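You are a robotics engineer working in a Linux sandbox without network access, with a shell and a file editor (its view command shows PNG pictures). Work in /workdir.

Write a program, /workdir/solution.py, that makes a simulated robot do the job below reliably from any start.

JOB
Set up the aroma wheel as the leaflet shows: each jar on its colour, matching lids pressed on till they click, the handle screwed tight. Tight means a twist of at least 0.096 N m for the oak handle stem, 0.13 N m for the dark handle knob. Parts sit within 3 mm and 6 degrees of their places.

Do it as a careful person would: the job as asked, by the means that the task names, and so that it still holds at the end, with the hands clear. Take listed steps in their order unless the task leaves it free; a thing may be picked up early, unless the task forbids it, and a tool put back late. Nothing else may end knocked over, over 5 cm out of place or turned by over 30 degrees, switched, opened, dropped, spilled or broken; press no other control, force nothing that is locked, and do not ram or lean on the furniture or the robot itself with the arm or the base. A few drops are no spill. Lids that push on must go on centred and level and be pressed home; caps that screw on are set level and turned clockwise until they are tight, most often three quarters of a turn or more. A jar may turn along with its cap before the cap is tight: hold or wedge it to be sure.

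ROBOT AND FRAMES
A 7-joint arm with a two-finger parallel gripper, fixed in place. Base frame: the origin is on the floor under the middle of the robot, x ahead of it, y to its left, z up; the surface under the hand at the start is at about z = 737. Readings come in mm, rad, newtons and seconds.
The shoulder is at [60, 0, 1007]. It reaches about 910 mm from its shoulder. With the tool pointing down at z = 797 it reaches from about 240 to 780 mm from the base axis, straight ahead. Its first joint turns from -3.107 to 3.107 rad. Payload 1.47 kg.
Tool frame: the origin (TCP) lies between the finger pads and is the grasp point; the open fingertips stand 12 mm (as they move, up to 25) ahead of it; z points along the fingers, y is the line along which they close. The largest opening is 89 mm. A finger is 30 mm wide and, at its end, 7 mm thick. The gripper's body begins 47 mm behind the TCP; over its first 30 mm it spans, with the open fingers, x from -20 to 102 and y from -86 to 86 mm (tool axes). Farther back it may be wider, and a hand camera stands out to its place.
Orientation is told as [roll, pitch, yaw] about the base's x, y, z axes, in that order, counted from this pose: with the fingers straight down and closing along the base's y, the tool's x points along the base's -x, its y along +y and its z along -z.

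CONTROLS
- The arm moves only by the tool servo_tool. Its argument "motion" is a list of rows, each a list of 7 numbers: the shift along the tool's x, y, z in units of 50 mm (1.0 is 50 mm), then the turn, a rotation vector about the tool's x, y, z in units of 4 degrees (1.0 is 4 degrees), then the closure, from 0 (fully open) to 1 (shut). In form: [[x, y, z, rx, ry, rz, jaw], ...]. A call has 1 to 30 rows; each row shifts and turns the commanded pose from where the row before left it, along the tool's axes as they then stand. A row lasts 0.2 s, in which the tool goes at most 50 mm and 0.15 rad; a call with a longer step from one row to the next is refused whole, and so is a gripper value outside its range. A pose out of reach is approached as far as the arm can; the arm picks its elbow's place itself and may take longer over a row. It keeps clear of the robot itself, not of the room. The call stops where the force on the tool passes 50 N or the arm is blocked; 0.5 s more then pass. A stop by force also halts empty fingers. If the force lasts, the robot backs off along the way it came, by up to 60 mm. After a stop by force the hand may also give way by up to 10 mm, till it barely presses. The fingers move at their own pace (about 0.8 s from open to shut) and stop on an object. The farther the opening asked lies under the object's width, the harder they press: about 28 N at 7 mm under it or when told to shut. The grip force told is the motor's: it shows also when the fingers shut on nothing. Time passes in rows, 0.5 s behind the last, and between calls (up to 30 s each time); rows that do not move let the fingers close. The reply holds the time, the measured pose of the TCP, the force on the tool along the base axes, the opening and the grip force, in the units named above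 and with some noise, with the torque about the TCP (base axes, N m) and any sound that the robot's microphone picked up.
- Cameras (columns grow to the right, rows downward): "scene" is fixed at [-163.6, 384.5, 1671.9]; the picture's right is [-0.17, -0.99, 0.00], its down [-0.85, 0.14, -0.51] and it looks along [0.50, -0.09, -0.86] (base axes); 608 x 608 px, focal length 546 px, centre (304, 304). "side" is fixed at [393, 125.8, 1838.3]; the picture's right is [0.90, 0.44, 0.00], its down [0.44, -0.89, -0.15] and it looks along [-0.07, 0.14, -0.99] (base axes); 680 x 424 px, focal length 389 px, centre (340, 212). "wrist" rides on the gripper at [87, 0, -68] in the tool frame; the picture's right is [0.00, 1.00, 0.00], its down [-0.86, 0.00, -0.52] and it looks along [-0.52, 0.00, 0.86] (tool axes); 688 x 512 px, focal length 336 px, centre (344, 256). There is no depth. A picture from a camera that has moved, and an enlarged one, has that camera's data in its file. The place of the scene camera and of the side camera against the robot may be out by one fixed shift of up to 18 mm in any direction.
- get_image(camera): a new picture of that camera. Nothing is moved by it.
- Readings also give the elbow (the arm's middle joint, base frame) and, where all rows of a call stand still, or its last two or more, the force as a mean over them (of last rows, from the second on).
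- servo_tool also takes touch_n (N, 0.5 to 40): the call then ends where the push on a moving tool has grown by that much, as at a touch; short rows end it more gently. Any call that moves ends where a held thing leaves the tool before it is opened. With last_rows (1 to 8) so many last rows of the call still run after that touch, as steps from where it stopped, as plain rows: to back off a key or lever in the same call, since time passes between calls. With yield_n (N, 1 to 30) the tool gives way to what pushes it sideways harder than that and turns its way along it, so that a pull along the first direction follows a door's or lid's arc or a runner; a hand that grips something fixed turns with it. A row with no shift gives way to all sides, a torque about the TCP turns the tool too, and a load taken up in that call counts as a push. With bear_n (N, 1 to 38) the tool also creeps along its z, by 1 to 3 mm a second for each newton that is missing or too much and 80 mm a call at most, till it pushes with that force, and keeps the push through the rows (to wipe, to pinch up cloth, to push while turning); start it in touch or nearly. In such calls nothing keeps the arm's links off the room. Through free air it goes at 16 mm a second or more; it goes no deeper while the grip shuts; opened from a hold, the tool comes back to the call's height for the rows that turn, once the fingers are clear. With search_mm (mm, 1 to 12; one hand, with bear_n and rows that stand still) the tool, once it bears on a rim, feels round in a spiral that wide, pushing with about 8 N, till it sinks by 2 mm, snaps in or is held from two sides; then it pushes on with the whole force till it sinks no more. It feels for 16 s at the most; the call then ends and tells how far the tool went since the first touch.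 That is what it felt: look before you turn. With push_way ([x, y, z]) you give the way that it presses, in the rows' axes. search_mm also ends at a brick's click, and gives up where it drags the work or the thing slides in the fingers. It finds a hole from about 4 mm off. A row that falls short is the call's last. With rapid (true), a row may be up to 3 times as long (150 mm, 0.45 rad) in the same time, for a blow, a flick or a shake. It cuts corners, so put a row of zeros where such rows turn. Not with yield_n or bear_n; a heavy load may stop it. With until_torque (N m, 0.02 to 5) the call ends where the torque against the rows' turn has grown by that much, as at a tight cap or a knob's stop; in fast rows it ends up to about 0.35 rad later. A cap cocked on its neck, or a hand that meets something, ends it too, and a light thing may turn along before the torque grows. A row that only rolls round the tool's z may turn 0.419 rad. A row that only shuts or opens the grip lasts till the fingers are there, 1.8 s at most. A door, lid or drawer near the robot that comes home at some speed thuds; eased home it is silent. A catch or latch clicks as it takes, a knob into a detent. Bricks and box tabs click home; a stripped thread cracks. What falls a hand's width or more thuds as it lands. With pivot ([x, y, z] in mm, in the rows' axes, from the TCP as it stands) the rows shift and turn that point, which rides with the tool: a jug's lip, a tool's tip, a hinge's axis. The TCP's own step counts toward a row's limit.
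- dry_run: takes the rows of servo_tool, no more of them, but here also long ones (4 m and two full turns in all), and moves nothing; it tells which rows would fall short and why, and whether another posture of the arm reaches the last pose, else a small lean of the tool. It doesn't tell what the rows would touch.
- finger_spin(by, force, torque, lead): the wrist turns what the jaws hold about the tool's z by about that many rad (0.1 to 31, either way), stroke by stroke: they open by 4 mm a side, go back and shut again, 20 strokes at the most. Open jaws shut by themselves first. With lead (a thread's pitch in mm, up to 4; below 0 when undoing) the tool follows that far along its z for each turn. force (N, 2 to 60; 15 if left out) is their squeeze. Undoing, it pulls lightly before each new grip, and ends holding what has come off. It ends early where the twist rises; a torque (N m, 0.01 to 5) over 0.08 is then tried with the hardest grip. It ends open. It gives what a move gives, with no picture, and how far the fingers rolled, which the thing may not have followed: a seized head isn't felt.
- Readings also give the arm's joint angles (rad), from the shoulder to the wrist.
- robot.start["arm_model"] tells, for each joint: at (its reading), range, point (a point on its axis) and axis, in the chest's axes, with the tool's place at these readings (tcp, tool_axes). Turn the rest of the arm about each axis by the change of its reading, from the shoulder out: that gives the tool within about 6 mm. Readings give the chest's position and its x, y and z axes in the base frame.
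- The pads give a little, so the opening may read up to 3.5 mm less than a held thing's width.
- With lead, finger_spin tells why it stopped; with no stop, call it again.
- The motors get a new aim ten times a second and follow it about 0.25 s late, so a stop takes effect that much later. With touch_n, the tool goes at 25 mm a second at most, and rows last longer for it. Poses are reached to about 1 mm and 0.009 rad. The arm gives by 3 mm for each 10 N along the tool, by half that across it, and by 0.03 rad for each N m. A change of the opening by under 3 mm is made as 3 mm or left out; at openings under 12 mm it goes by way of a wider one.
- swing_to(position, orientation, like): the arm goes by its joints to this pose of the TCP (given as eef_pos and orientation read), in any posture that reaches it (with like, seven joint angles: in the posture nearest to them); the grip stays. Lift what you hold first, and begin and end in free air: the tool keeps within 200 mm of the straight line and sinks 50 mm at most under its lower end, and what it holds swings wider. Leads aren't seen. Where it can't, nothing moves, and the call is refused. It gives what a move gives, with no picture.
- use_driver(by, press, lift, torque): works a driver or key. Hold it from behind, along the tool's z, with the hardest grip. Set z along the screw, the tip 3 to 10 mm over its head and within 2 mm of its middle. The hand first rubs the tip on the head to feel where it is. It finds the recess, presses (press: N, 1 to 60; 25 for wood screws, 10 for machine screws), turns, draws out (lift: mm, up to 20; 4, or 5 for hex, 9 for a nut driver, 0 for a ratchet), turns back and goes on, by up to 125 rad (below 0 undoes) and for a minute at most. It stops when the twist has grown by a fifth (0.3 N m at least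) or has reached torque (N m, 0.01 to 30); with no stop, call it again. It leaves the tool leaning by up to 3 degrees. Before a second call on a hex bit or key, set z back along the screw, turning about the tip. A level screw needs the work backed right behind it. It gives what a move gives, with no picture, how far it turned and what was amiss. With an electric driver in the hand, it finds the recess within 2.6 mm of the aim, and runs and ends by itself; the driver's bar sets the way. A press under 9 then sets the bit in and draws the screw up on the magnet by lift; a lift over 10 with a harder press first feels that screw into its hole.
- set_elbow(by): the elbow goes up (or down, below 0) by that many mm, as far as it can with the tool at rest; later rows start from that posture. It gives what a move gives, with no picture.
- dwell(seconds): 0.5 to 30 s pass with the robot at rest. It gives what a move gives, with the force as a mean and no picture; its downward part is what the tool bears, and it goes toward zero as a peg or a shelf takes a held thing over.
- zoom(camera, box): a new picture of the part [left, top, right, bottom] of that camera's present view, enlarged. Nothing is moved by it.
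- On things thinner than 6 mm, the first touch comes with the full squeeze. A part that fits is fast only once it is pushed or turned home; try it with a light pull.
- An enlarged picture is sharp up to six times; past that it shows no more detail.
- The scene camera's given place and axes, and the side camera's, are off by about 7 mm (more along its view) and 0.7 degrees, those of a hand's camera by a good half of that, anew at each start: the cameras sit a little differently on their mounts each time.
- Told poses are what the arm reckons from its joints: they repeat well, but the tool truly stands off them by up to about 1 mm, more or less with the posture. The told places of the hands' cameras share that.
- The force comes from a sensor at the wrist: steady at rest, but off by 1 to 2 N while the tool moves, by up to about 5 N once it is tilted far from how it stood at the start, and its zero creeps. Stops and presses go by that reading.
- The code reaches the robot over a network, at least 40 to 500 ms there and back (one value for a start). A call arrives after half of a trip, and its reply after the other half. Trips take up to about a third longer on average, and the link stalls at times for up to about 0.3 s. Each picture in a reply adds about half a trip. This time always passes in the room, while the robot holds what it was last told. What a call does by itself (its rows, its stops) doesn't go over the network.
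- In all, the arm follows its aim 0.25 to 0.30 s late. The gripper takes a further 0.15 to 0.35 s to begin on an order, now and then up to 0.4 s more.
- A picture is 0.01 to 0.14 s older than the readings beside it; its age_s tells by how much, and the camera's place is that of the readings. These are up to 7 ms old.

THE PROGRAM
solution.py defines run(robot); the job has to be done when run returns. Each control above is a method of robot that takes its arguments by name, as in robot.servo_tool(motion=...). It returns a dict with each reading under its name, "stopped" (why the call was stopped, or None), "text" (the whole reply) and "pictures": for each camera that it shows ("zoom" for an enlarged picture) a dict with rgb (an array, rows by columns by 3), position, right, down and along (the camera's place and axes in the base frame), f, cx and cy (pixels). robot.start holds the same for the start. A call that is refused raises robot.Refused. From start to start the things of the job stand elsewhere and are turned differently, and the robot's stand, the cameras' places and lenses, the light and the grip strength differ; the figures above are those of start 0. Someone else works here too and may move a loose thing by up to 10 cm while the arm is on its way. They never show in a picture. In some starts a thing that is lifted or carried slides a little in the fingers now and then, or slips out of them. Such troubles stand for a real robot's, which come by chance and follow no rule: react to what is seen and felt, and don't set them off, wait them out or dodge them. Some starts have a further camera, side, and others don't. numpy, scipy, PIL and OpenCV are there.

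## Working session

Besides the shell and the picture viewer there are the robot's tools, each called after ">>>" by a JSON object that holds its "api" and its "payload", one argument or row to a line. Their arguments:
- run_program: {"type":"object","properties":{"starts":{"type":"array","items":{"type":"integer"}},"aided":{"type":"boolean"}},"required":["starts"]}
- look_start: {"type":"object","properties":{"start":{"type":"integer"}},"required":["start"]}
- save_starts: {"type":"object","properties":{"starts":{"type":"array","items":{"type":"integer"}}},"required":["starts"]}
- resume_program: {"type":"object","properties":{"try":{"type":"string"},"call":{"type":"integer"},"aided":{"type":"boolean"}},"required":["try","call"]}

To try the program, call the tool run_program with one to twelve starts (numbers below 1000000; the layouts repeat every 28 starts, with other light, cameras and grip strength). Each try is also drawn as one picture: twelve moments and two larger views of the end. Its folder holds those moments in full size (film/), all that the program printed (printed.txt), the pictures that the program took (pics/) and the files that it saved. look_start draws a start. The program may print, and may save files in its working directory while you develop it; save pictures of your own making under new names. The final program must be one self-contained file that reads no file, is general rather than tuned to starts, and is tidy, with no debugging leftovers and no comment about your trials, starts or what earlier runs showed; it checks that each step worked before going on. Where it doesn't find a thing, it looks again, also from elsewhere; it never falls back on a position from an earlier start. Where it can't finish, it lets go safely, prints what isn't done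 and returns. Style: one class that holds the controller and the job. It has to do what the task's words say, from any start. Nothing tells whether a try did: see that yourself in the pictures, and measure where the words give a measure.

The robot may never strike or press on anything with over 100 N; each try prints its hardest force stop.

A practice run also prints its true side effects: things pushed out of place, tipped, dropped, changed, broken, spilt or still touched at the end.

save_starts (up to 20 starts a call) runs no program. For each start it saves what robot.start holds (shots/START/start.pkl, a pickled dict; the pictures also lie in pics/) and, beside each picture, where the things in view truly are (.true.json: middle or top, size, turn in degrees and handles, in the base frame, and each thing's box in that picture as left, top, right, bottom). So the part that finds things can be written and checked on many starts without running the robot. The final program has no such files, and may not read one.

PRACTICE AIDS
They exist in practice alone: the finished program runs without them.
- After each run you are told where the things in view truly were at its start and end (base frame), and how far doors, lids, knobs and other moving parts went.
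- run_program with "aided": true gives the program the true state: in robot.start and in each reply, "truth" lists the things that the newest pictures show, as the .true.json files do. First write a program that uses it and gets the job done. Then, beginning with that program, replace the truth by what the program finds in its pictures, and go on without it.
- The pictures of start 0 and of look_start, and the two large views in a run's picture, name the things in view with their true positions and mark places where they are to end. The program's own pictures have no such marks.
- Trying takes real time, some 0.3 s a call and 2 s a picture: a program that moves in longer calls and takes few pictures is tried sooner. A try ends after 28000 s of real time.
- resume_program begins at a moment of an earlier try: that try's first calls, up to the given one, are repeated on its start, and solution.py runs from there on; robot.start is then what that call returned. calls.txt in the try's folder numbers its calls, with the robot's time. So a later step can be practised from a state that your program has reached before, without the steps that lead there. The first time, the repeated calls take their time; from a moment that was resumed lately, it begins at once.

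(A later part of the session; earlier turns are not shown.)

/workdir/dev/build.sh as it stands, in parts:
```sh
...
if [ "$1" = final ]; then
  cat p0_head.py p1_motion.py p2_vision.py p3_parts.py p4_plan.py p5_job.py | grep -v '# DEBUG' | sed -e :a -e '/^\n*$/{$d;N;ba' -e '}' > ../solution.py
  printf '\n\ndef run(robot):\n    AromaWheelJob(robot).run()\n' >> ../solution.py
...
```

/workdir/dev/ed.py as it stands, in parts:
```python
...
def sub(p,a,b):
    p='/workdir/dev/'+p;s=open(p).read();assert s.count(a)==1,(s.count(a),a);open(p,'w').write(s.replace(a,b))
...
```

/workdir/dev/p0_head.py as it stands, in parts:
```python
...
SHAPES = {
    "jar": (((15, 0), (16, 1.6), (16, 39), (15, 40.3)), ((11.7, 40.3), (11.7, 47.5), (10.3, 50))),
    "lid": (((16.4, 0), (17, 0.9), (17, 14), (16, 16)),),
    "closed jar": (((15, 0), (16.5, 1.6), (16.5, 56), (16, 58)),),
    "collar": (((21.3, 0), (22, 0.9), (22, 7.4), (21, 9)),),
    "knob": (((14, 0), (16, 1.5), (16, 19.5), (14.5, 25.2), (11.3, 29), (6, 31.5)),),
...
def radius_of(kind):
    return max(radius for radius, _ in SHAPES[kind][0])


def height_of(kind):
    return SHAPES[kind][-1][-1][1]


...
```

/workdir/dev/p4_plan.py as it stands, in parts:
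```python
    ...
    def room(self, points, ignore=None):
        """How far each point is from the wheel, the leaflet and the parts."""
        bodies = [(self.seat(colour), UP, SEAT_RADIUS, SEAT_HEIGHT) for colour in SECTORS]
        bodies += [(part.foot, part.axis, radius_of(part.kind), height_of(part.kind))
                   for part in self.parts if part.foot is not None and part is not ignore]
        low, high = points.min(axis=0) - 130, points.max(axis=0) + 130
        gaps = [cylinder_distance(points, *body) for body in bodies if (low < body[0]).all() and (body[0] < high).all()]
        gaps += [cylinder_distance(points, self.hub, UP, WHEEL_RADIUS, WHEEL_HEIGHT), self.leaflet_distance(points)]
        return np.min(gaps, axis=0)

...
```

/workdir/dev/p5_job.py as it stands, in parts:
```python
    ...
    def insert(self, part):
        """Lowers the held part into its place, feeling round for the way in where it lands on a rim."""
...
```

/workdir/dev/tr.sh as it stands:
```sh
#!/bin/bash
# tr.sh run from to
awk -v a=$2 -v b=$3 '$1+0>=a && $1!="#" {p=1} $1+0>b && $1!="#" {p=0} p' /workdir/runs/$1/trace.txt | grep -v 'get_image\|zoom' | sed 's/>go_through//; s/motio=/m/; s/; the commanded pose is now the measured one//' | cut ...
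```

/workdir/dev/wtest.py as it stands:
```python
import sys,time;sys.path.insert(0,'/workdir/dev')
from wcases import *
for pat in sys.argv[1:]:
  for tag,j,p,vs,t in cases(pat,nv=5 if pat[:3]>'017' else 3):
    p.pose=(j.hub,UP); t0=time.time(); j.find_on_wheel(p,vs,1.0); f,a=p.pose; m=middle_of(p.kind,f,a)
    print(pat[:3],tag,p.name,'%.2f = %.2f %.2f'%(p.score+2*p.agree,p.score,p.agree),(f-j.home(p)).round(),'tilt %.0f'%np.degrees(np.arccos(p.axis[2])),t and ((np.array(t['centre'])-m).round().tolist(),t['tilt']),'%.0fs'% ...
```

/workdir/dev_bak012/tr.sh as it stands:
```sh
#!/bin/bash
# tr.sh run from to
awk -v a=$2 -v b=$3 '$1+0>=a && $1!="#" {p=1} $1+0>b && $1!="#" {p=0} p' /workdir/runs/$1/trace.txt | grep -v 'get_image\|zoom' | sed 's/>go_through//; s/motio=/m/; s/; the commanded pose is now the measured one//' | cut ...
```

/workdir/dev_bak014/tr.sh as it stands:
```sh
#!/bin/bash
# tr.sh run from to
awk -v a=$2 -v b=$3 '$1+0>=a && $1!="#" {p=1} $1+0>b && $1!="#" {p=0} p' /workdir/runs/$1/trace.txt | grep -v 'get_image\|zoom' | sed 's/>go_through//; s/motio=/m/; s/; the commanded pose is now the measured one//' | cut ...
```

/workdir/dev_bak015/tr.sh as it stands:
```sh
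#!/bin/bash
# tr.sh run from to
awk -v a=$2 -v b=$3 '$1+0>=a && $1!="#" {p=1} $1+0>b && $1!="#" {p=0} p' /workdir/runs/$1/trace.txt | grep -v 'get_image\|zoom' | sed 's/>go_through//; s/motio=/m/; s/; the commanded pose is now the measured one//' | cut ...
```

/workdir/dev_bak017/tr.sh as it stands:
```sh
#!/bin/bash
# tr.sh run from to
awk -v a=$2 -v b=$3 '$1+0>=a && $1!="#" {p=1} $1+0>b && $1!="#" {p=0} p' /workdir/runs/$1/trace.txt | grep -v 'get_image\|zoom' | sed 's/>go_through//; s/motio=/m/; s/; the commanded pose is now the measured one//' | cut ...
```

>>> {"api": "run_program", "payload": {
  "starts": [64,66,68,69,70,71],
  "aided": true
}}

```text
start 64: the program ran to its end; ended at 1779 s after 898 calls; force stops 0; side effects: none; picture: runs/019_start64/film.png
truly, at the start (base frame, mm): aroma wheel middle [438.0, 284.0, 767.0], turned -50.0 degrees; lemon aroma jar middle [207.0, 358.0, 774.0], turned -139.0 degrees; apple aroma jar middle [478.0, 684.0, 774.0], turned -101.0 degrees; peach aroma jar middle [299.0, 528.0, 774.0], turned 67.0 degrees; rose aroma jar middle [234.0, 490.0, 774.0], turned 99.0 degrees; cherry aroma jar middle [248.0, 569.0, 774.0], turned 12.0 degrees; plum aroma jar middle [409.0, 571.0, 774.0], turned 75.0 degrees; violet aroma jar middle [375.0, 96.0, 774.0], turned -15.0 degrees; vanilla aroma jar middle [174.0, 464.0, 774.0], turned 78.0 degrees; brass collar middle [659.0, 177.0, 753.0], turned 163.0 degrees; yellow jar lid middle [662.0, 22.0, 757.0], turned 109.0 degrees; green jar lid middle [463.0, 503.0, 757.0], turned 112.0 degrees; orange jar lid middle [506.0, 117.0, 757.0], turned 57.0 degrees; pink jar lid middle [491.0, -13.0, 757.0], turned -108.0 degrees; red jar lid middle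 [553.0, 158.0, 757.0], turned 70.0 degrees; purple jar lid middle [423.0, 34.0, 757.0], turned -175.0 degrees
truly, at the end (base frame, mm): aroma wheel middle [438.0, 284.0, 767.0], turned -50.0 degrees; lemon aroma jar middle [405.0, 220.0, 793.0], turned 35.0 degrees; apple aroma jar middle [460.0, 215.0, 793.0], turned 145.0 degrees; peach aroma jar middle [502.0, 251.0, 793.0], turned -157.0 degrees; rose aroma jar middle [505.0, 305.0, 793.0], turned 76.0 degrees; cherry aroma jar middle [470.0, 348.0, 793.0], turned -15.0 degrees; plum aroma jar middle [416.0, 353.0, 793.0], turned 123.0 degrees; violet aroma jar middle [374.0, 318.0, 793.0], turned 121.0 degrees; vanilla aroma jar middle [370.0, 263.0, 793.0], turned -162.0 degrees; brass collar middle [438.0, 285.0, 851.0], turned 178.0 degrees; yellow jar lid middle [405.0, 220.0, 818.0], turned -12.0 degrees; green jar lid middle [460.0, 215.0, 818.0], turned -20.0 degrees; orange jar lid middle [502.0, 251.0, 818.0], turned -166.0 degrees; pink jar lid middle [505.0, 305.0, 818.0], turned -88.0 degrees; red jar lid middle [470.0, 348.0, 818.0], turned 109.0 degrees; purple jar lid middle [416.0, 353.0, 818.0], turned -72.0 degrees
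142 pink jar stopped in row 5: the held thing left the tool
241 orange jar stopped in row 5: the held thing left the tool
565 orange lid stopped in row 4: the held thing left the tool
740  the fingers missed the blue lid
898  missing []
898  real s 1597

start 66: the program ran to its end; ended at 593 s after 241 calls; force stops 0; side effects: none; picture: runs/019_start66/film.png
truly, at the start (base frame, mm): aroma wheel middle [610.0, 231.0, 766.0], turned -93.0 degrees; lemon aroma jar middle [634.0, 413.0, 772.0], turned -168.0 degrees; apple aroma jar middle [357.0, 395.0, 772.0], turned 75.0 degrees; peach aroma jar middle [516.0, 587.0, 772.0], turned 39.0 degrees; rose aroma jar middle [439.0, 347.0, 772.0], turned -60.0 degrees; cherry aroma jar middle [427.0, 527.0, 772.0], turned -31.0 degrees; plum aroma jar middle [681.0, 486.0, 772.0], turned 174.0 degrees; violet aroma jar middle [379.0, 160.0, 772.0], turned 63.0 degrees; vanilla aroma jar middle [386.0, 279.0, 772.0], turned -34.0 degrees; brass collar middle [755.0, -123.0, 752.0], turned 80.0 degrees; yellow jar lid middle [466.0, 44.0, 755.0], turned 83.0 degrees; green jar lid middle [583.0, -47.0, 755.0], turned -125.0 degrees; orange jar lid middle [399.0, 59.0, 755.0], turned -180.0 degrees; pink jar lid middle [747.0, 65.0, 755.0], turned -164.0 degrees; red jar lid middle [546.0, -114.0, 755.0], turned -108.0 degrees; purple jar lid middle [646.0, 63.0, 755.0], turned 109.0 degrees
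truly, at the end (base frame, mm): aroma wheel middle [610.0, 231.0, 766.0], turned -93.0 degrees; lemon aroma jar middle [634.0, 413.0, 772.0], turned -168.0 degrees; apple aroma jar middle [357.0, 395.0, 772.0], turned 75.0 degrees; peach aroma jar middle [516.0, 587.0, 772.0], turned 39.0 degrees; rose aroma jar middle [439.0, 347.0, 772.0], turned -60.0 degrees; cherry aroma jar middle [427.0, 527.0, 772.0], turned -31.0 degrees; plum aroma jar middle [681.0, 486.0, 772.0], turned 174.0 degrees; violet aroma jar middle [379.0, 160.0, 772.0], turned 63.0 degrees; vanilla aroma jar middle [386.0, 279.0, 772.0], turned -34.0 degrees; brass collar middle [609.0, 231.0, 850.0], turned 114.0 degrees; yellow jar lid middle [466.0, 44.0, 755.0], turned 83.0 degrees; green jar lid middle [583.0, -47.0, 755.0], turned -125.0 degrees; orange jar lid middle [399.0, 59.0, 755.0], turned -180.0 degrees; pink jar lid middle [747.0, 65.0, 755.0], turned -164.0 degrees; red jar lid middle [546.0, -114.0, 755.0], turned -108.0 degrees; purple jar lid middle [646.0, 63.0, 755.0], turned 109.0 degrees
48  the fingers missed the oak stem
239  Giving up: the brass collar is nowhere to be seen
241  missing ['brass collar', 'dark knob', 'pink jar', 'orange jar', 'green jar', 'yellow jar', 'white jar', 'blue jar', 'purple jar', 'red jar', 'pink lid', 'orange lid', '
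241  real s 588

start 68: the program ran to its end; ended at 704 s after 282 calls; force stops 0; side effects: none; picture: runs/019_start68/film.png
truly, at the start (base frame, mm): aroma wheel middle [403.0, 346.0, 761.0], turned 126.0 degrees; lemon aroma jar middle [236.0, 489.0, 767.0], turned -106.0 degrees; apple aroma jar middle [204.0, 677.0, 767.0], turned 11.0 degrees; peach aroma jar middle [356.0, 615.0, 767.0], turned 35.0 degrees; rose aroma jar middle [322.0, 743.0, 767.0], turned -73.0 degrees; cherry aroma jar middle [147.0, 553.0, 767.0], turned -51.0 degrees; plum aroma jar middle [441.0, 715.0, 767.0], turned 120.0 degrees; violet aroma jar middle [266.0, 618.0, 767.0], turned 95.0 degrees; vanilla aroma jar middle [46.0, 620.0, 767.0], turned -161.0 degrees; brass collar middle [559.0, 56.0, 747.0], turned -180.0 degrees; yellow jar lid middle [671.0, 179.0, 750.0], turned 91.0 degrees; green jar lid middle [768.0, 95.0, 750.0], turned -85.0 degrees; orange jar lid middle [491.0, 187.0, 750.0], turned -45.0 degrees; pink jar lid middle [799.0, 271.0, 750.0], turned 64.0 degrees; red jar lid middle [608.0, 9.0, 750.0], turned -130.0 degrees; purple jar lid middle [548.0, 223.0, 750.0], turned 150.0 degrees
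truly, at the end (base frame, mm): aroma wheel middle [403.0, 346.0, 761.0], turned 126.0 degrees; lemon aroma jar middle [236.0, 489.0, 767.0], turned -106.0 degrees; apple aroma jar middle [204.0, 677.0, 767.0], turned 11.0 degrees; peach aroma jar middle [356.0, 615.0, 767.0], turned 35.0 degrees; rose aroma jar middle [322.0, 743.0, 767.0], turned -73.0 degrees; cherry aroma jar middle [147.0, 553.0, 767.0], turned -51.0 degrees; plum aroma jar middle [441.0, 715.0, 767.0], turned 120.0 degrees; violet aroma jar middle [266.0, 618.0, 767.0], turned 95.0 degrees; vanilla aroma jar middle [46.0, 620.0, 767.0], turned -161.0 degrees; brass collar middle [403.0, 346.0, 845.0], turned -149.0 degrees; yellow jar lid middle [671.0, 179.0, 750.0], turned 91.0 degrees; green jar lid middle [768.0, 95.0, 750.0], turned -85.0 degrees; orange jar lid middle [491.0, 187.0, 750.0], turned -45.0 degrees; pink jar lid middle [799.0, 271.0, 750.0], turned 64.0 degrees; red jar lid middle [608.0, 9.0, 750.0], turned -130.0 degrees; purple jar lid middle [548.0, 223.0, 750.0], turned 150.0 degrees
172  the fingers missed the brass collar
280  Giving up: the brass collar is nowhere to be seen
282  missing ['brass collar', 'dark knob', 'pink jar', 'orange jar', 'green jar', 'yellow jar', 'white jar', 'blue jar', 'purple jar', 'red jar', 'pink lid', 'orange lid', '
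282  real s 674

start 69: the program ran to its end; ended at 500 s after 200 calls; force stops 0; side effects: none; picture: runs/019_start69/film.png
truly, at the start (base frame, mm): aroma wheel middle [419.0, 391.0, 761.0], turned -42.0 degrees; lemon aroma jar middle [338.0, 544.0, 768.0], turned -157.0 degrees; apple aroma jar middle [237.0, 684.0, 768.0], turned -157.0 degrees; peach aroma jar middle [145.0, 502.0, 768.0], turned -77.0 degrees; rose aroma jar middle [316.0, 699.0, 768.0], turned -145.0 degrees; cherry aroma jar middle [253.0, 311.0, 768.0], turned -27.0 degrees; plum aroma jar middle [227.0, 457.0, 768.0], turned 173.0 degrees; violet aroma jar middle [111.0, 559.0, 768.0], turned 73.0 degrees; vanilla aroma jar middle [198.0, 635.0, 768.0], turned -102.0 degrees; brass collar middle [656.0, 248.0, 747.0], turned 91.0 degrees; yellow jar lid middle [626.0, -13.0, 751.0], turned 82.0 degrees; green jar lid middle [786.0, 253.0, 751.0], turned 46.0 degrees; orange jar lid middle [649.0, 133.0, 751.0], turned 110.0 degrees; pink jar lid middle [709.0, 298.0, 751.0], turned -72.0 degrees; red jar lid middle [516.0, 227.0, 751.0], turned 110.0 degrees; purple jar lid middle [455.0, 178.0, 751.0], turned -95.0 degrees
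truly, at the end (base frame, mm): aroma wheel middle [419.0, 391.0, 761.0], turned -42.0 degrees; lemon aroma jar middle [338.0, 544.0, 768.0], turned -157.0 degrees; apple aroma jar middle [237.0, 684.0, 768.0], turned -157.0 degrees; peach aroma jar middle [145.0, 502.0, 768.0], turned -77.0 degrees; rose aroma jar middle [316.0, 699.0, 768.0], turned -145.0 degrees; cherry aroma jar middle [253.0, 311.0, 768.0], turned -27.0 degrees; plum aroma jar middle [227.0, 457.0, 768.0], turned 173.0 degrees; violet aroma jar middle [111.0, 559.0, 768.0], turned 73.0 degrees; vanilla aroma jar middle [198.0, 635.0, 768.0], turned -102.0 degrees; brass collar middle [418.0, 391.0, 846.0], turned 121.0 degrees; yellow jar lid middle [626.0, -13.0, 751.0], turned 82.0 degrees; green jar lid middle [786.0, 253.0, 751.0], turned 46.0 degrees; orange jar lid middle [649.0, 133.0, 751.0], turned 110.0 degrees; pink jar lid middle [709.0, 298.0, 751.0], turned -72.0 degrees; red jar lid middle [516.0, 227.0, 751.0], turned 110.0 degrees; purple jar lid middle [455.0, 178.0, 751.0], turned -95.0 degrees
198  Giving up: the brass collar is nowhere to be seen
200  missing ['brass collar', 'dark knob', 'pink jar', 'orange jar', 'green jar', 'yellow jar', 'white jar', 'blue jar', 'purple jar', 'red jar', 'pink lid', 'orange lid', '
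200  real s 538

start 70: the program ran to its end; ended at 1266 s after 550 calls; force stops 0; side effects: none; picture: runs/019_start70/film.png
truly, at the start (base frame, mm): aroma wheel middle [537.0, 197.0, 755.0], turned -70.0 degrees; lemon aroma jar middle [376.0, 311.0, 761.0], turned -130.0 degrees; apple aroma jar middle [373.0, 473.0, 761.0], turned -13.0 degrees; peach aroma jar middle [270.0, 285.0, 761.0], turned -46.0 degrees; rose aroma jar middle [471.0, 404.0, 761.0], turned 117.0 degrees; cherry aroma jar middle [215.0, 476.0, 761.0], turned 81.0 degrees; plum aroma jar middle [309.0, 180.0, 761.0], turned -1.0 degrees; violet aroma jar middle [112.0, 405.0, 761.0], turned -131.0 degrees; vanilla aroma jar middle [447.0, 587.0, 761.0], turned 105.0 degrees; brass collar middle [774.0, 137.0, 741.0], turned 31.0 degrees; yellow jar lid middle [699.0, 82.0, 744.0], turned -67.0 degrees; green jar lid middle [654.0, -92.0, 744.0], turned 35.0 degrees; orange jar lid middle [637.0, -204.0, 744.0], turned -85.0 degrees; pink jar lid middle [586.0, -71.0, 744.0], turned -121.0 degrees; red jar lid middle [517.0, -131.0, 744.0], turned 90.0 degrees; purple jar lid middle [770.0, -42.0, 744.0], turned -167.0 degrees
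truly, at the end (base frame, mm): aroma wheel middle [537.0, 197.0, 755.0], turned -70.0 degrees; lemon aroma jar middle [483.0, 149.0, 780.0], turned 50.0 degrees; apple aroma jar middle [535.0, 126.0, 780.0], turned -162.0 degrees; peach aroma jar middle [587.0, 145.0, 780.0], turned -147.0 degrees; rose aroma jar middle [609.0, 195.0, 780.0], turned 72.0 degrees; cherry aroma jar middle [590.0, 246.0, 780.0], turned 51.0 degrees; plum aroma jar middle [541.0, 270.0, 780.0], turned 49.0 degrees; violet aroma jar middle [489.0, 251.0, 780.0], turned -81.0 degrees; vanilla aroma jar middle [466.0, 200.0, 780.0], turned -126.0 degrees; brass collar middle [537.0, 198.0, 839.0], turned 29.0 degrees; yellow jar lid middle [483.0, 149.0, 806.0], turned 149.0 degrees; green jar lid middle [535.0, 126.0, 806.0], turned -48.0 degrees; orange jar lid middle [587.0, 145.0, 806.0], turned -112.0 degrees; pink jar lid middle [609.0, 195.0, 806.0], turned -116.0 degrees; red jar lid middle [590.0, 246.0, 806.0], turned 144.0 degrees; purple jar lid middle [541.0, 270.0, 806.0], turned -78.0 degrees
550  missing []
550  real s 1286

start 71: the program ran to its end; ended at 2606 s after 1147 calls; force stops 0; side effects: none; picture: runs/019_start71/film.png
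truly, at the start (base frame, mm): aroma wheel middle [486.0, 265.0, 753.0], turned -47.0 degrees; lemon aroma jar middle [296.0, 401.0, 759.0], turned -103.0 degrees; apple aroma jar middle [290.0, 236.0, 759.0], turned 164.0 degrees; peach aroma jar middle [161.0, 407.0, 759.0], turned 17.0 degrees; rose aroma jar middle [459.0, 447.0, 759.0], turned 39.0 degrees; cherry aroma jar middle [265.0, 302.0, 759.0], turned 138.0 degrees; plum aroma jar middle [392.0, 645.0, 759.0], turned -124.0 degrees; violet aroma jar middle [191.0, 344.0, 759.0], turned 52.0 degrees; vanilla aroma jar middle [286.0, 476.0, 759.0], turned -104.0 degrees; brass collar middle [681.0, 212.0, 739.0], turned -74.0 degrees; yellow jar lid middle [632.0, 16.0, 742.0], turned 50.0 degrees; green jar lid middle [674.0, 83.0, 742.0], turned -163.0 degrees; orange jar lid middle [855.0, 229.0, 742.0], turned -39.0 degrees; pink jar lid middle [511.0, 74.0, 742.0], turned 93.0 degrees; red jar lid middle [796.0, 181.0, 742.0], turned -105.0 degrees; purple jar lid middle [575.0, -24.0, 742.0], turned -16.0 degrees
truly, at the end (base frame, mm): aroma wheel middle [484.0, 265.0, 753.0], turned -46.0 degrees; lemon aroma jar middle [454.0, 199.0, 778.0], turned 86.0 degrees; apple aroma jar middle [510.0, 199.0, 778.0], turned 50.0 degrees; peach aroma jar middle [550.0, 236.0, 778.0], turned -82.0 degrees; rose aroma jar middle [551.0, 292.0, 778.0], turned -58.0 degrees; cherry aroma jar middle [513.0, 331.0, 778.0], turned 2.0 degrees; plum aroma jar middle [457.0, 333.0, 778.0], turned -39.0 degrees; violet aroma jar middle [418.0, 294.0, 778.0], turned 140.0 degrees; vanilla aroma jar middle [417.0, 240.0, 778.0], turned 20.0 degrees; brass collar middle [484.0, 266.0, 837.0], turned -67.0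 degrees; yellow jar lid middle [454.0, 199.0, 803.0], turned -66.0 degrees; green jar lid middle [510.0, 199.0, 803.0], turned 121.0 degrees; orange jar lid middle [550.0, 236.0, 803.0], turned -74.0 degrees; pink jar lid middle [551.0, 292.0, 803.0], turned 117.0 degrees; red jar lid middle [513.0, 331.0, 803.0], turned 56.0 degrees; purple jar lid middle [457.0, 333.0, 803.0], turned 99.0 degrees
1147  missing []
1147  real s 2377
```

```bash
cd /workdir && dev/tr.sh 019_start66 40 49 190; echo; dev/tr.sh 018_start66 40 49 190 | head -12; grep -n '#' runs/019_start68/trace.txt | grep -v 'wheel True' | sed -n '12,30p' | cut -c1-170;  grep -A8 'DROP blue lid' <(grep '#' runs/019_start64/trace.txt) | cut -c1-170
```

```text
40 look_at>travel  m11 106.3 [388.3,414.4,976.2] [0.2,0.5,0.3] [-0.08,0.06,-0.03] 14.0 0.2 [0.9,-0.0,0.0,0.4,-0.0] 
  # views 3
  # settle oak stem [471.09 474.85 760.63] [-0.96 -0.27  0.  ] | 2.13/0.74[-0.96 -0.27  0.  ] 1.64/0.54[0.96 0.27 0.  ] 1.05/0.55[0. 0. 1.] 
43 arrive>travel  m27 116.3 [417.5,459.3,845.2] [0.0,0.3,0.1] [-0.04,0.02,-0.02] 39.2 0.0 [0.9,0.0,-0.7,0.5,-1.9] 
  # find oak stem True 0.99 0.73 [470.35 475.42 760.63] [-0.96 -0.27  0.  ]  [1.   0.02]
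45 reach_for>move  m2 117.7 [416.8,460.3,837.0] [0.1,0.2,0.0] [-0.03,0.01,-0.02] 39.2 0.0 [0.9,0.0,-0.7,0.4,-1.9] 
46 pick>reach_for>feel  m12 touch=6 120.8 [417.4,460.3,780.1] [0.2,0.3,0.0] [-0.05,0.03,-0.02] 39.2 0.1 [1.0,-0.1,-0.8,0.3,-1.8] 
47 take_upright>pick>grip  m1 122.2 [417.5,460.2,780.3] [0.2,0.4,0.0] [-0.06,0.01,-0.03] 15.1 0.1 [1.0,-0.0,-0.8,0.3,-1.8] 
48 take_upright>pick>grip  m1 123.6 [417.5,460.2,780.2] [0.2,0.2,-0.1] [-0.04,0.02,-0.01] 39.2 0.0 [1.0,-0.0,-0.8,0.3,-1.8] 
  # PRINT Trying again: the fingers missed the oak stem
49 rise>move  m4 125.0 [416.7,459.8,820.3] [0.2,0.3,-0.1] [-0.04,0.03,-0.02] 39.2 0.1 [1.0,-0.0,-0.7,0.4,-1.9] 

42 look_at>travel  m11 105.4 [387.8,414.8,975.8] [0.2,0.4,0.2] [-0.07,0.05,-0.02] 14.0 0.0 [0.9,0.0,-0.0,0.4,0.0] 
  # views 3
  # settle oak stem [471.2  474.75 760.34] [-0.96 -0.27  0.  ] | 2.18/0.82[-0.96 -0.27  0.  ] 1.62/0.55[0.96 0.27 0.  ] 1.06/0.55[0. 0. 1.] 
45 arrive>travel  m27 115.5 [417.7,459.8,845.1] [0.1,0.0,0.0] [-0.01,0.03,0.0] 38.9 0.0 [0.9,0.1,-0.7,0.5,-1.9] 
  # find oak stem True 0.98 0.73 [470.76 475.25 760.34] [-0.96 -0.27  0.  ]  [1.   0.02]
47 reach_for>move  m2 117.0 [417.4,460.0,836.5] [0.0,0.2,0.1] [-0.04,0.01,-0.02] 38.9 0.1 [0.9,0.1,-0.7,0.5,-1.9] 
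48 pick>reach_for>feel  m12 touch=6 120.0 [417.1,459.6,779.6] [0.3,0.3,0.0] [-0.05,0.05,-0.03] 38.9 0.0 [0.9,-0.0,-0.8,0.4,-1.7] 
49 take_upright>pick>grip  m1 121.4 [417.1,459.5,779.7] [0.4,0.2,0.3] [-0.04,0.06,-0.02] 24.8 24.3 [0.9,-0.0,-0.8,0.4,-1.7] 
77:  # views 3
78:  # settle oak stem [397.32 587.42 754.9 ] [ 0.58 -0.82  0.  ] | 2.20/0.67[ 0.58 -0.82  0.  ] 1.71/0.52[-0.58  0.81  0.  ] 0.77/0.41[0. 0. 1.] 
81:  # find oak stem True 0.92 0.61 [397.35 587.17 754.9 ] [ 0.58 -0.82  0.  ]  [1.   0.13]
87:  # gripped oak stem [-0.01  0.25 -0.01] 0.67
91:  # held stem [ 0.26 -0.45  0.27] 0.0 0.63
94:  # set down -1.0 [-0. -0.  1.]
106:  # views 2
107:  # settle oak stem [422.42 546.68 742.6 ] [0. 0. 1.] | 2.40/0.99[0. 0. 1.] 0.76/0.23[ 0.17 -0.99  0.  ] 0.66/0.22[-0.33  0.95  0.  ] 
110:  # find oak stem True 0.92 0.88 [422.67 547.55 742.6 ]   [0.97 0.07]
116:  # gripped oak stem [ 0.07  0.1  -0.  ] 0.67
121:  # held stem [ 0.   -0.25  0.25] 0.0 0.67
125:  # rest oak stem [ 0.51  0.61 -0.75] [ 0.81 -0.07 -5.45]
128:  # screwed stem True 24.7
132:  # find brass collar True 1.00 0.73 [558.8   56.55 742.6 ]   [1. 0.]
139:  # gripped brass collar [-0.01  0.12  0.  ] 0.79
142:  # DROP brass collar [-0.17 -0.45 -0.  ]
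143:  # PRINT Trying again: dropped
149:  # stock brass collar 0.46 0.40 None None None
163:  # onwheel brass collar None 0.49 0.39 None [0. 0. 1.]
```

```bash
cd /workdir && grep '#' runs/019_start66/trace.txt | grep -A3 'missed the oak' | cut -c1-150; grep '#' runs/019_start68/trace.txt | grep -B6 'missed the brass' | cut -c1-170; grep '#' runs/019_start64/trace.txt | grep -B4 -A8 'missed the blue' | cut -c1-170; for s in 64 70 71; do grep 'DROP\|onwheel' runs/019_start$s/trace.txt | cut -c1-100; done
```

```text
  # PRINT Trying again: the fingers missed the oak stem
  # stock oak stem 0.78 0.78 None [559.87 411.3  760.63] [-0.99  0.14  0.  ]
  # views 2
  # settle oak stem [560.01 411.39 760.63] [-0.99  0.14  0.  ] | 2.20/0.74[-0.99  0.14  0.  ] 1.75/0.51[ 0.99 -0.14  0.  ] 1.08/0.60[0. 0. 1.] 
  # stock brass collar 0.46 0.40 None None None
  # wheel True [402.96 346.4  742.6 ] 125.8 (294, 322)
  # onwheel brass collar None 0.49 0.39 None [0. 0. 1.]
  # stock brass collar 0.00 0.00 None None None
  # wheel True [402.93 346.19 742.6 ] 125.8 (301, 320)
  # onwheel brass collar None 0.52 0.43 [395.67 348.03 861.23] [-0.94 -0.13  0.3 ]
  # PRINT Trying again: the fingers missed the brass collar
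  # wheel True [437.39 284.21 749.63] 309.9 (164, 169)
  # touch lid [0.31 0.23 0.1 ]
  # pressed True [ 0.61  0.93 -1.5 ] [-4.1 -2.4 19.8]
  # find blue lid True 1.00 0.82 [752.74  35.01 749.63]  [np.float64(0.87), 0.02] [1. 0.]
  # PRINT Trying again: the fingers missed the blue lid
  # stock blue lid 1.00 0.86 None [768.7  -28.33 749.63] [0. 0. 1.]
  # views 3
  # settle blue lid [769.07 -28.82 749.63] [0. 0. 1.] | 2.47/1.00[0. 0. 1.] 1.44/0.69[ 0.68 -0.74  0.  ] 1.43/0.69[-0.78  0.62  0.  ] [np.float64(0.77), 0.01, np.float64(
  # find blue lid True 1.00 0.84 [768.57 -29.07 749.63]  [np.float64(0.92), 0.01] [1. 0.]
  # gripped blue lid [-0.13 -0.24 -0.03] 0.70
  # held lid [-0.02  0.45  0.12] 0.0 0.74
  # set down -0.1 [-0.  0.  1.]
  # views 3
  # DROP orange lid [10.29 -2.9  -0.3 ]
  # DROP red lid [ 0.   -0.07  0.2 ]
  # onwheel red lid None 0.54 0.73 [470.44 347.82 812.3 ] [0.08 0.05 1.  ]
  # DROP dark knob [-0.24  0.42  0.1 ]
  # onwheel dark knob None 0.42 0.68 [537.89 196.61 849.83] [ 0. -0.  1.]
  # DROP red lid [-0.01 -0.5  -1.  ]
  # onwheel red lid None 0.51 0.67 [589.82 245.3  798.99] [ 0.07 -0.1   0.99]
  # DROP dark knob [-0.08 -0.18  1.  ]
  # onwheel dark knob None 0.46 0.79 [485.67 265.48 848.34] [ 0.02 -0.    1.  ]
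  # DROP pink lid [-3.85  0.87  0.  ]
  # onwheel pink lid None 0.59 0.52 [500.81 295.36 770.69] [-0.17  0.05 -0.98]
  # onwheel pink lid None 0.65 0.59 [500.39 296.74 770.64] [-0.2  -0.08 -0.98]
  # onwheel pink lid None 0.65 0.61 [499.01 296.93 770.4 ] [-0.02 -0.1  -1.  ]
  # onwheel pink lid None 0.68 0.62 [499.85 295.93 769.91] [-0.07  0.04 -1.  ]
  # DROP orange lid [ 0.02 -1.04  0.3 ]
  # onwheel orange lid None 0.42 0.58 [549.49 237.34 796.82] [0.02 0.02 1.  ]
  # DROP blue lid [-1.15 -0.18  0.3 ]
  # onwheel blue lid None 0.49 0.76 [418.8  292.17 797.6 ] [-0.04  0.09  1.  ]
  # DROP red lid [  0.41 -10.05   0.7 ]
  # onwheel red lid None 0.46 0.52 [492.2  310.68 770.35] [-0.44 -0.9  -0.  ]
  # onwheel red lid None 0.48 0.57 [492.42 311.77 769.  ] [-0.43 -0.9   0.07]
  # onwheel red lid None 0.61 0.67 [490.74 311.45 771.79] [-0.41 -0.91 -0.01]
  # onwheel red lid None 0.61 0.68 [490.67 311.5  771.16] [-0.39 -0.92  0.  ]
```

```bash
cd /workdir && cat > /tmp/e5.py <<'E'
import sys; sys.path.insert(0,'/workdir/dev')
from ed import *
H,M,V,P,L,J='p0_head.py','p1_motion.py','p2_vision.py','p3_parts.py','p4_plan.py','p5_job.py'
sub(L,'''        bodies += [(part.foot, part.axis, radius_of(part.kind), height_of(part.kind))
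                   for part in self.parts if part.foot is not None and part is not ignore]''','''        bodies += [(part.foot + part.axis * piece[0][1], part.axis, max(piece)[0], piece[-1][1] - piece[0][1])
                   for part in self.parts if part.foot is not None and part is not ignore
                   for piece in SHAPES[part.kind]]''')
E
python3 /tmp/e5.py && dev/build.sh && OMP_NUM_THREADS=1 timeout 500 python3 dev/wtest.py '019*6[689]'
```

```text
019 66:113 oak stem 2.25 = 0.88 0.68 [-0. -0.  5.] tilt 0 None 17s
019 66:150 brass collar 1.99 = 0.71 0.64 [-1. -0.  0.] tilt 1 ([-0.0, -0.0, -1.0], 0) 8s
019 68:131 brass collar 2.01 = 0.66 0.68 [ 0. -0.  9.] tilt 1 ([0.0, -0.0, -0.0], 0) 8s
019 69:109 brass collar 2.13 = 0.72 0.70 [-1.  0.  8.] tilt 1 ([-0.0, -0.0, 0.0], 0) 8s
```

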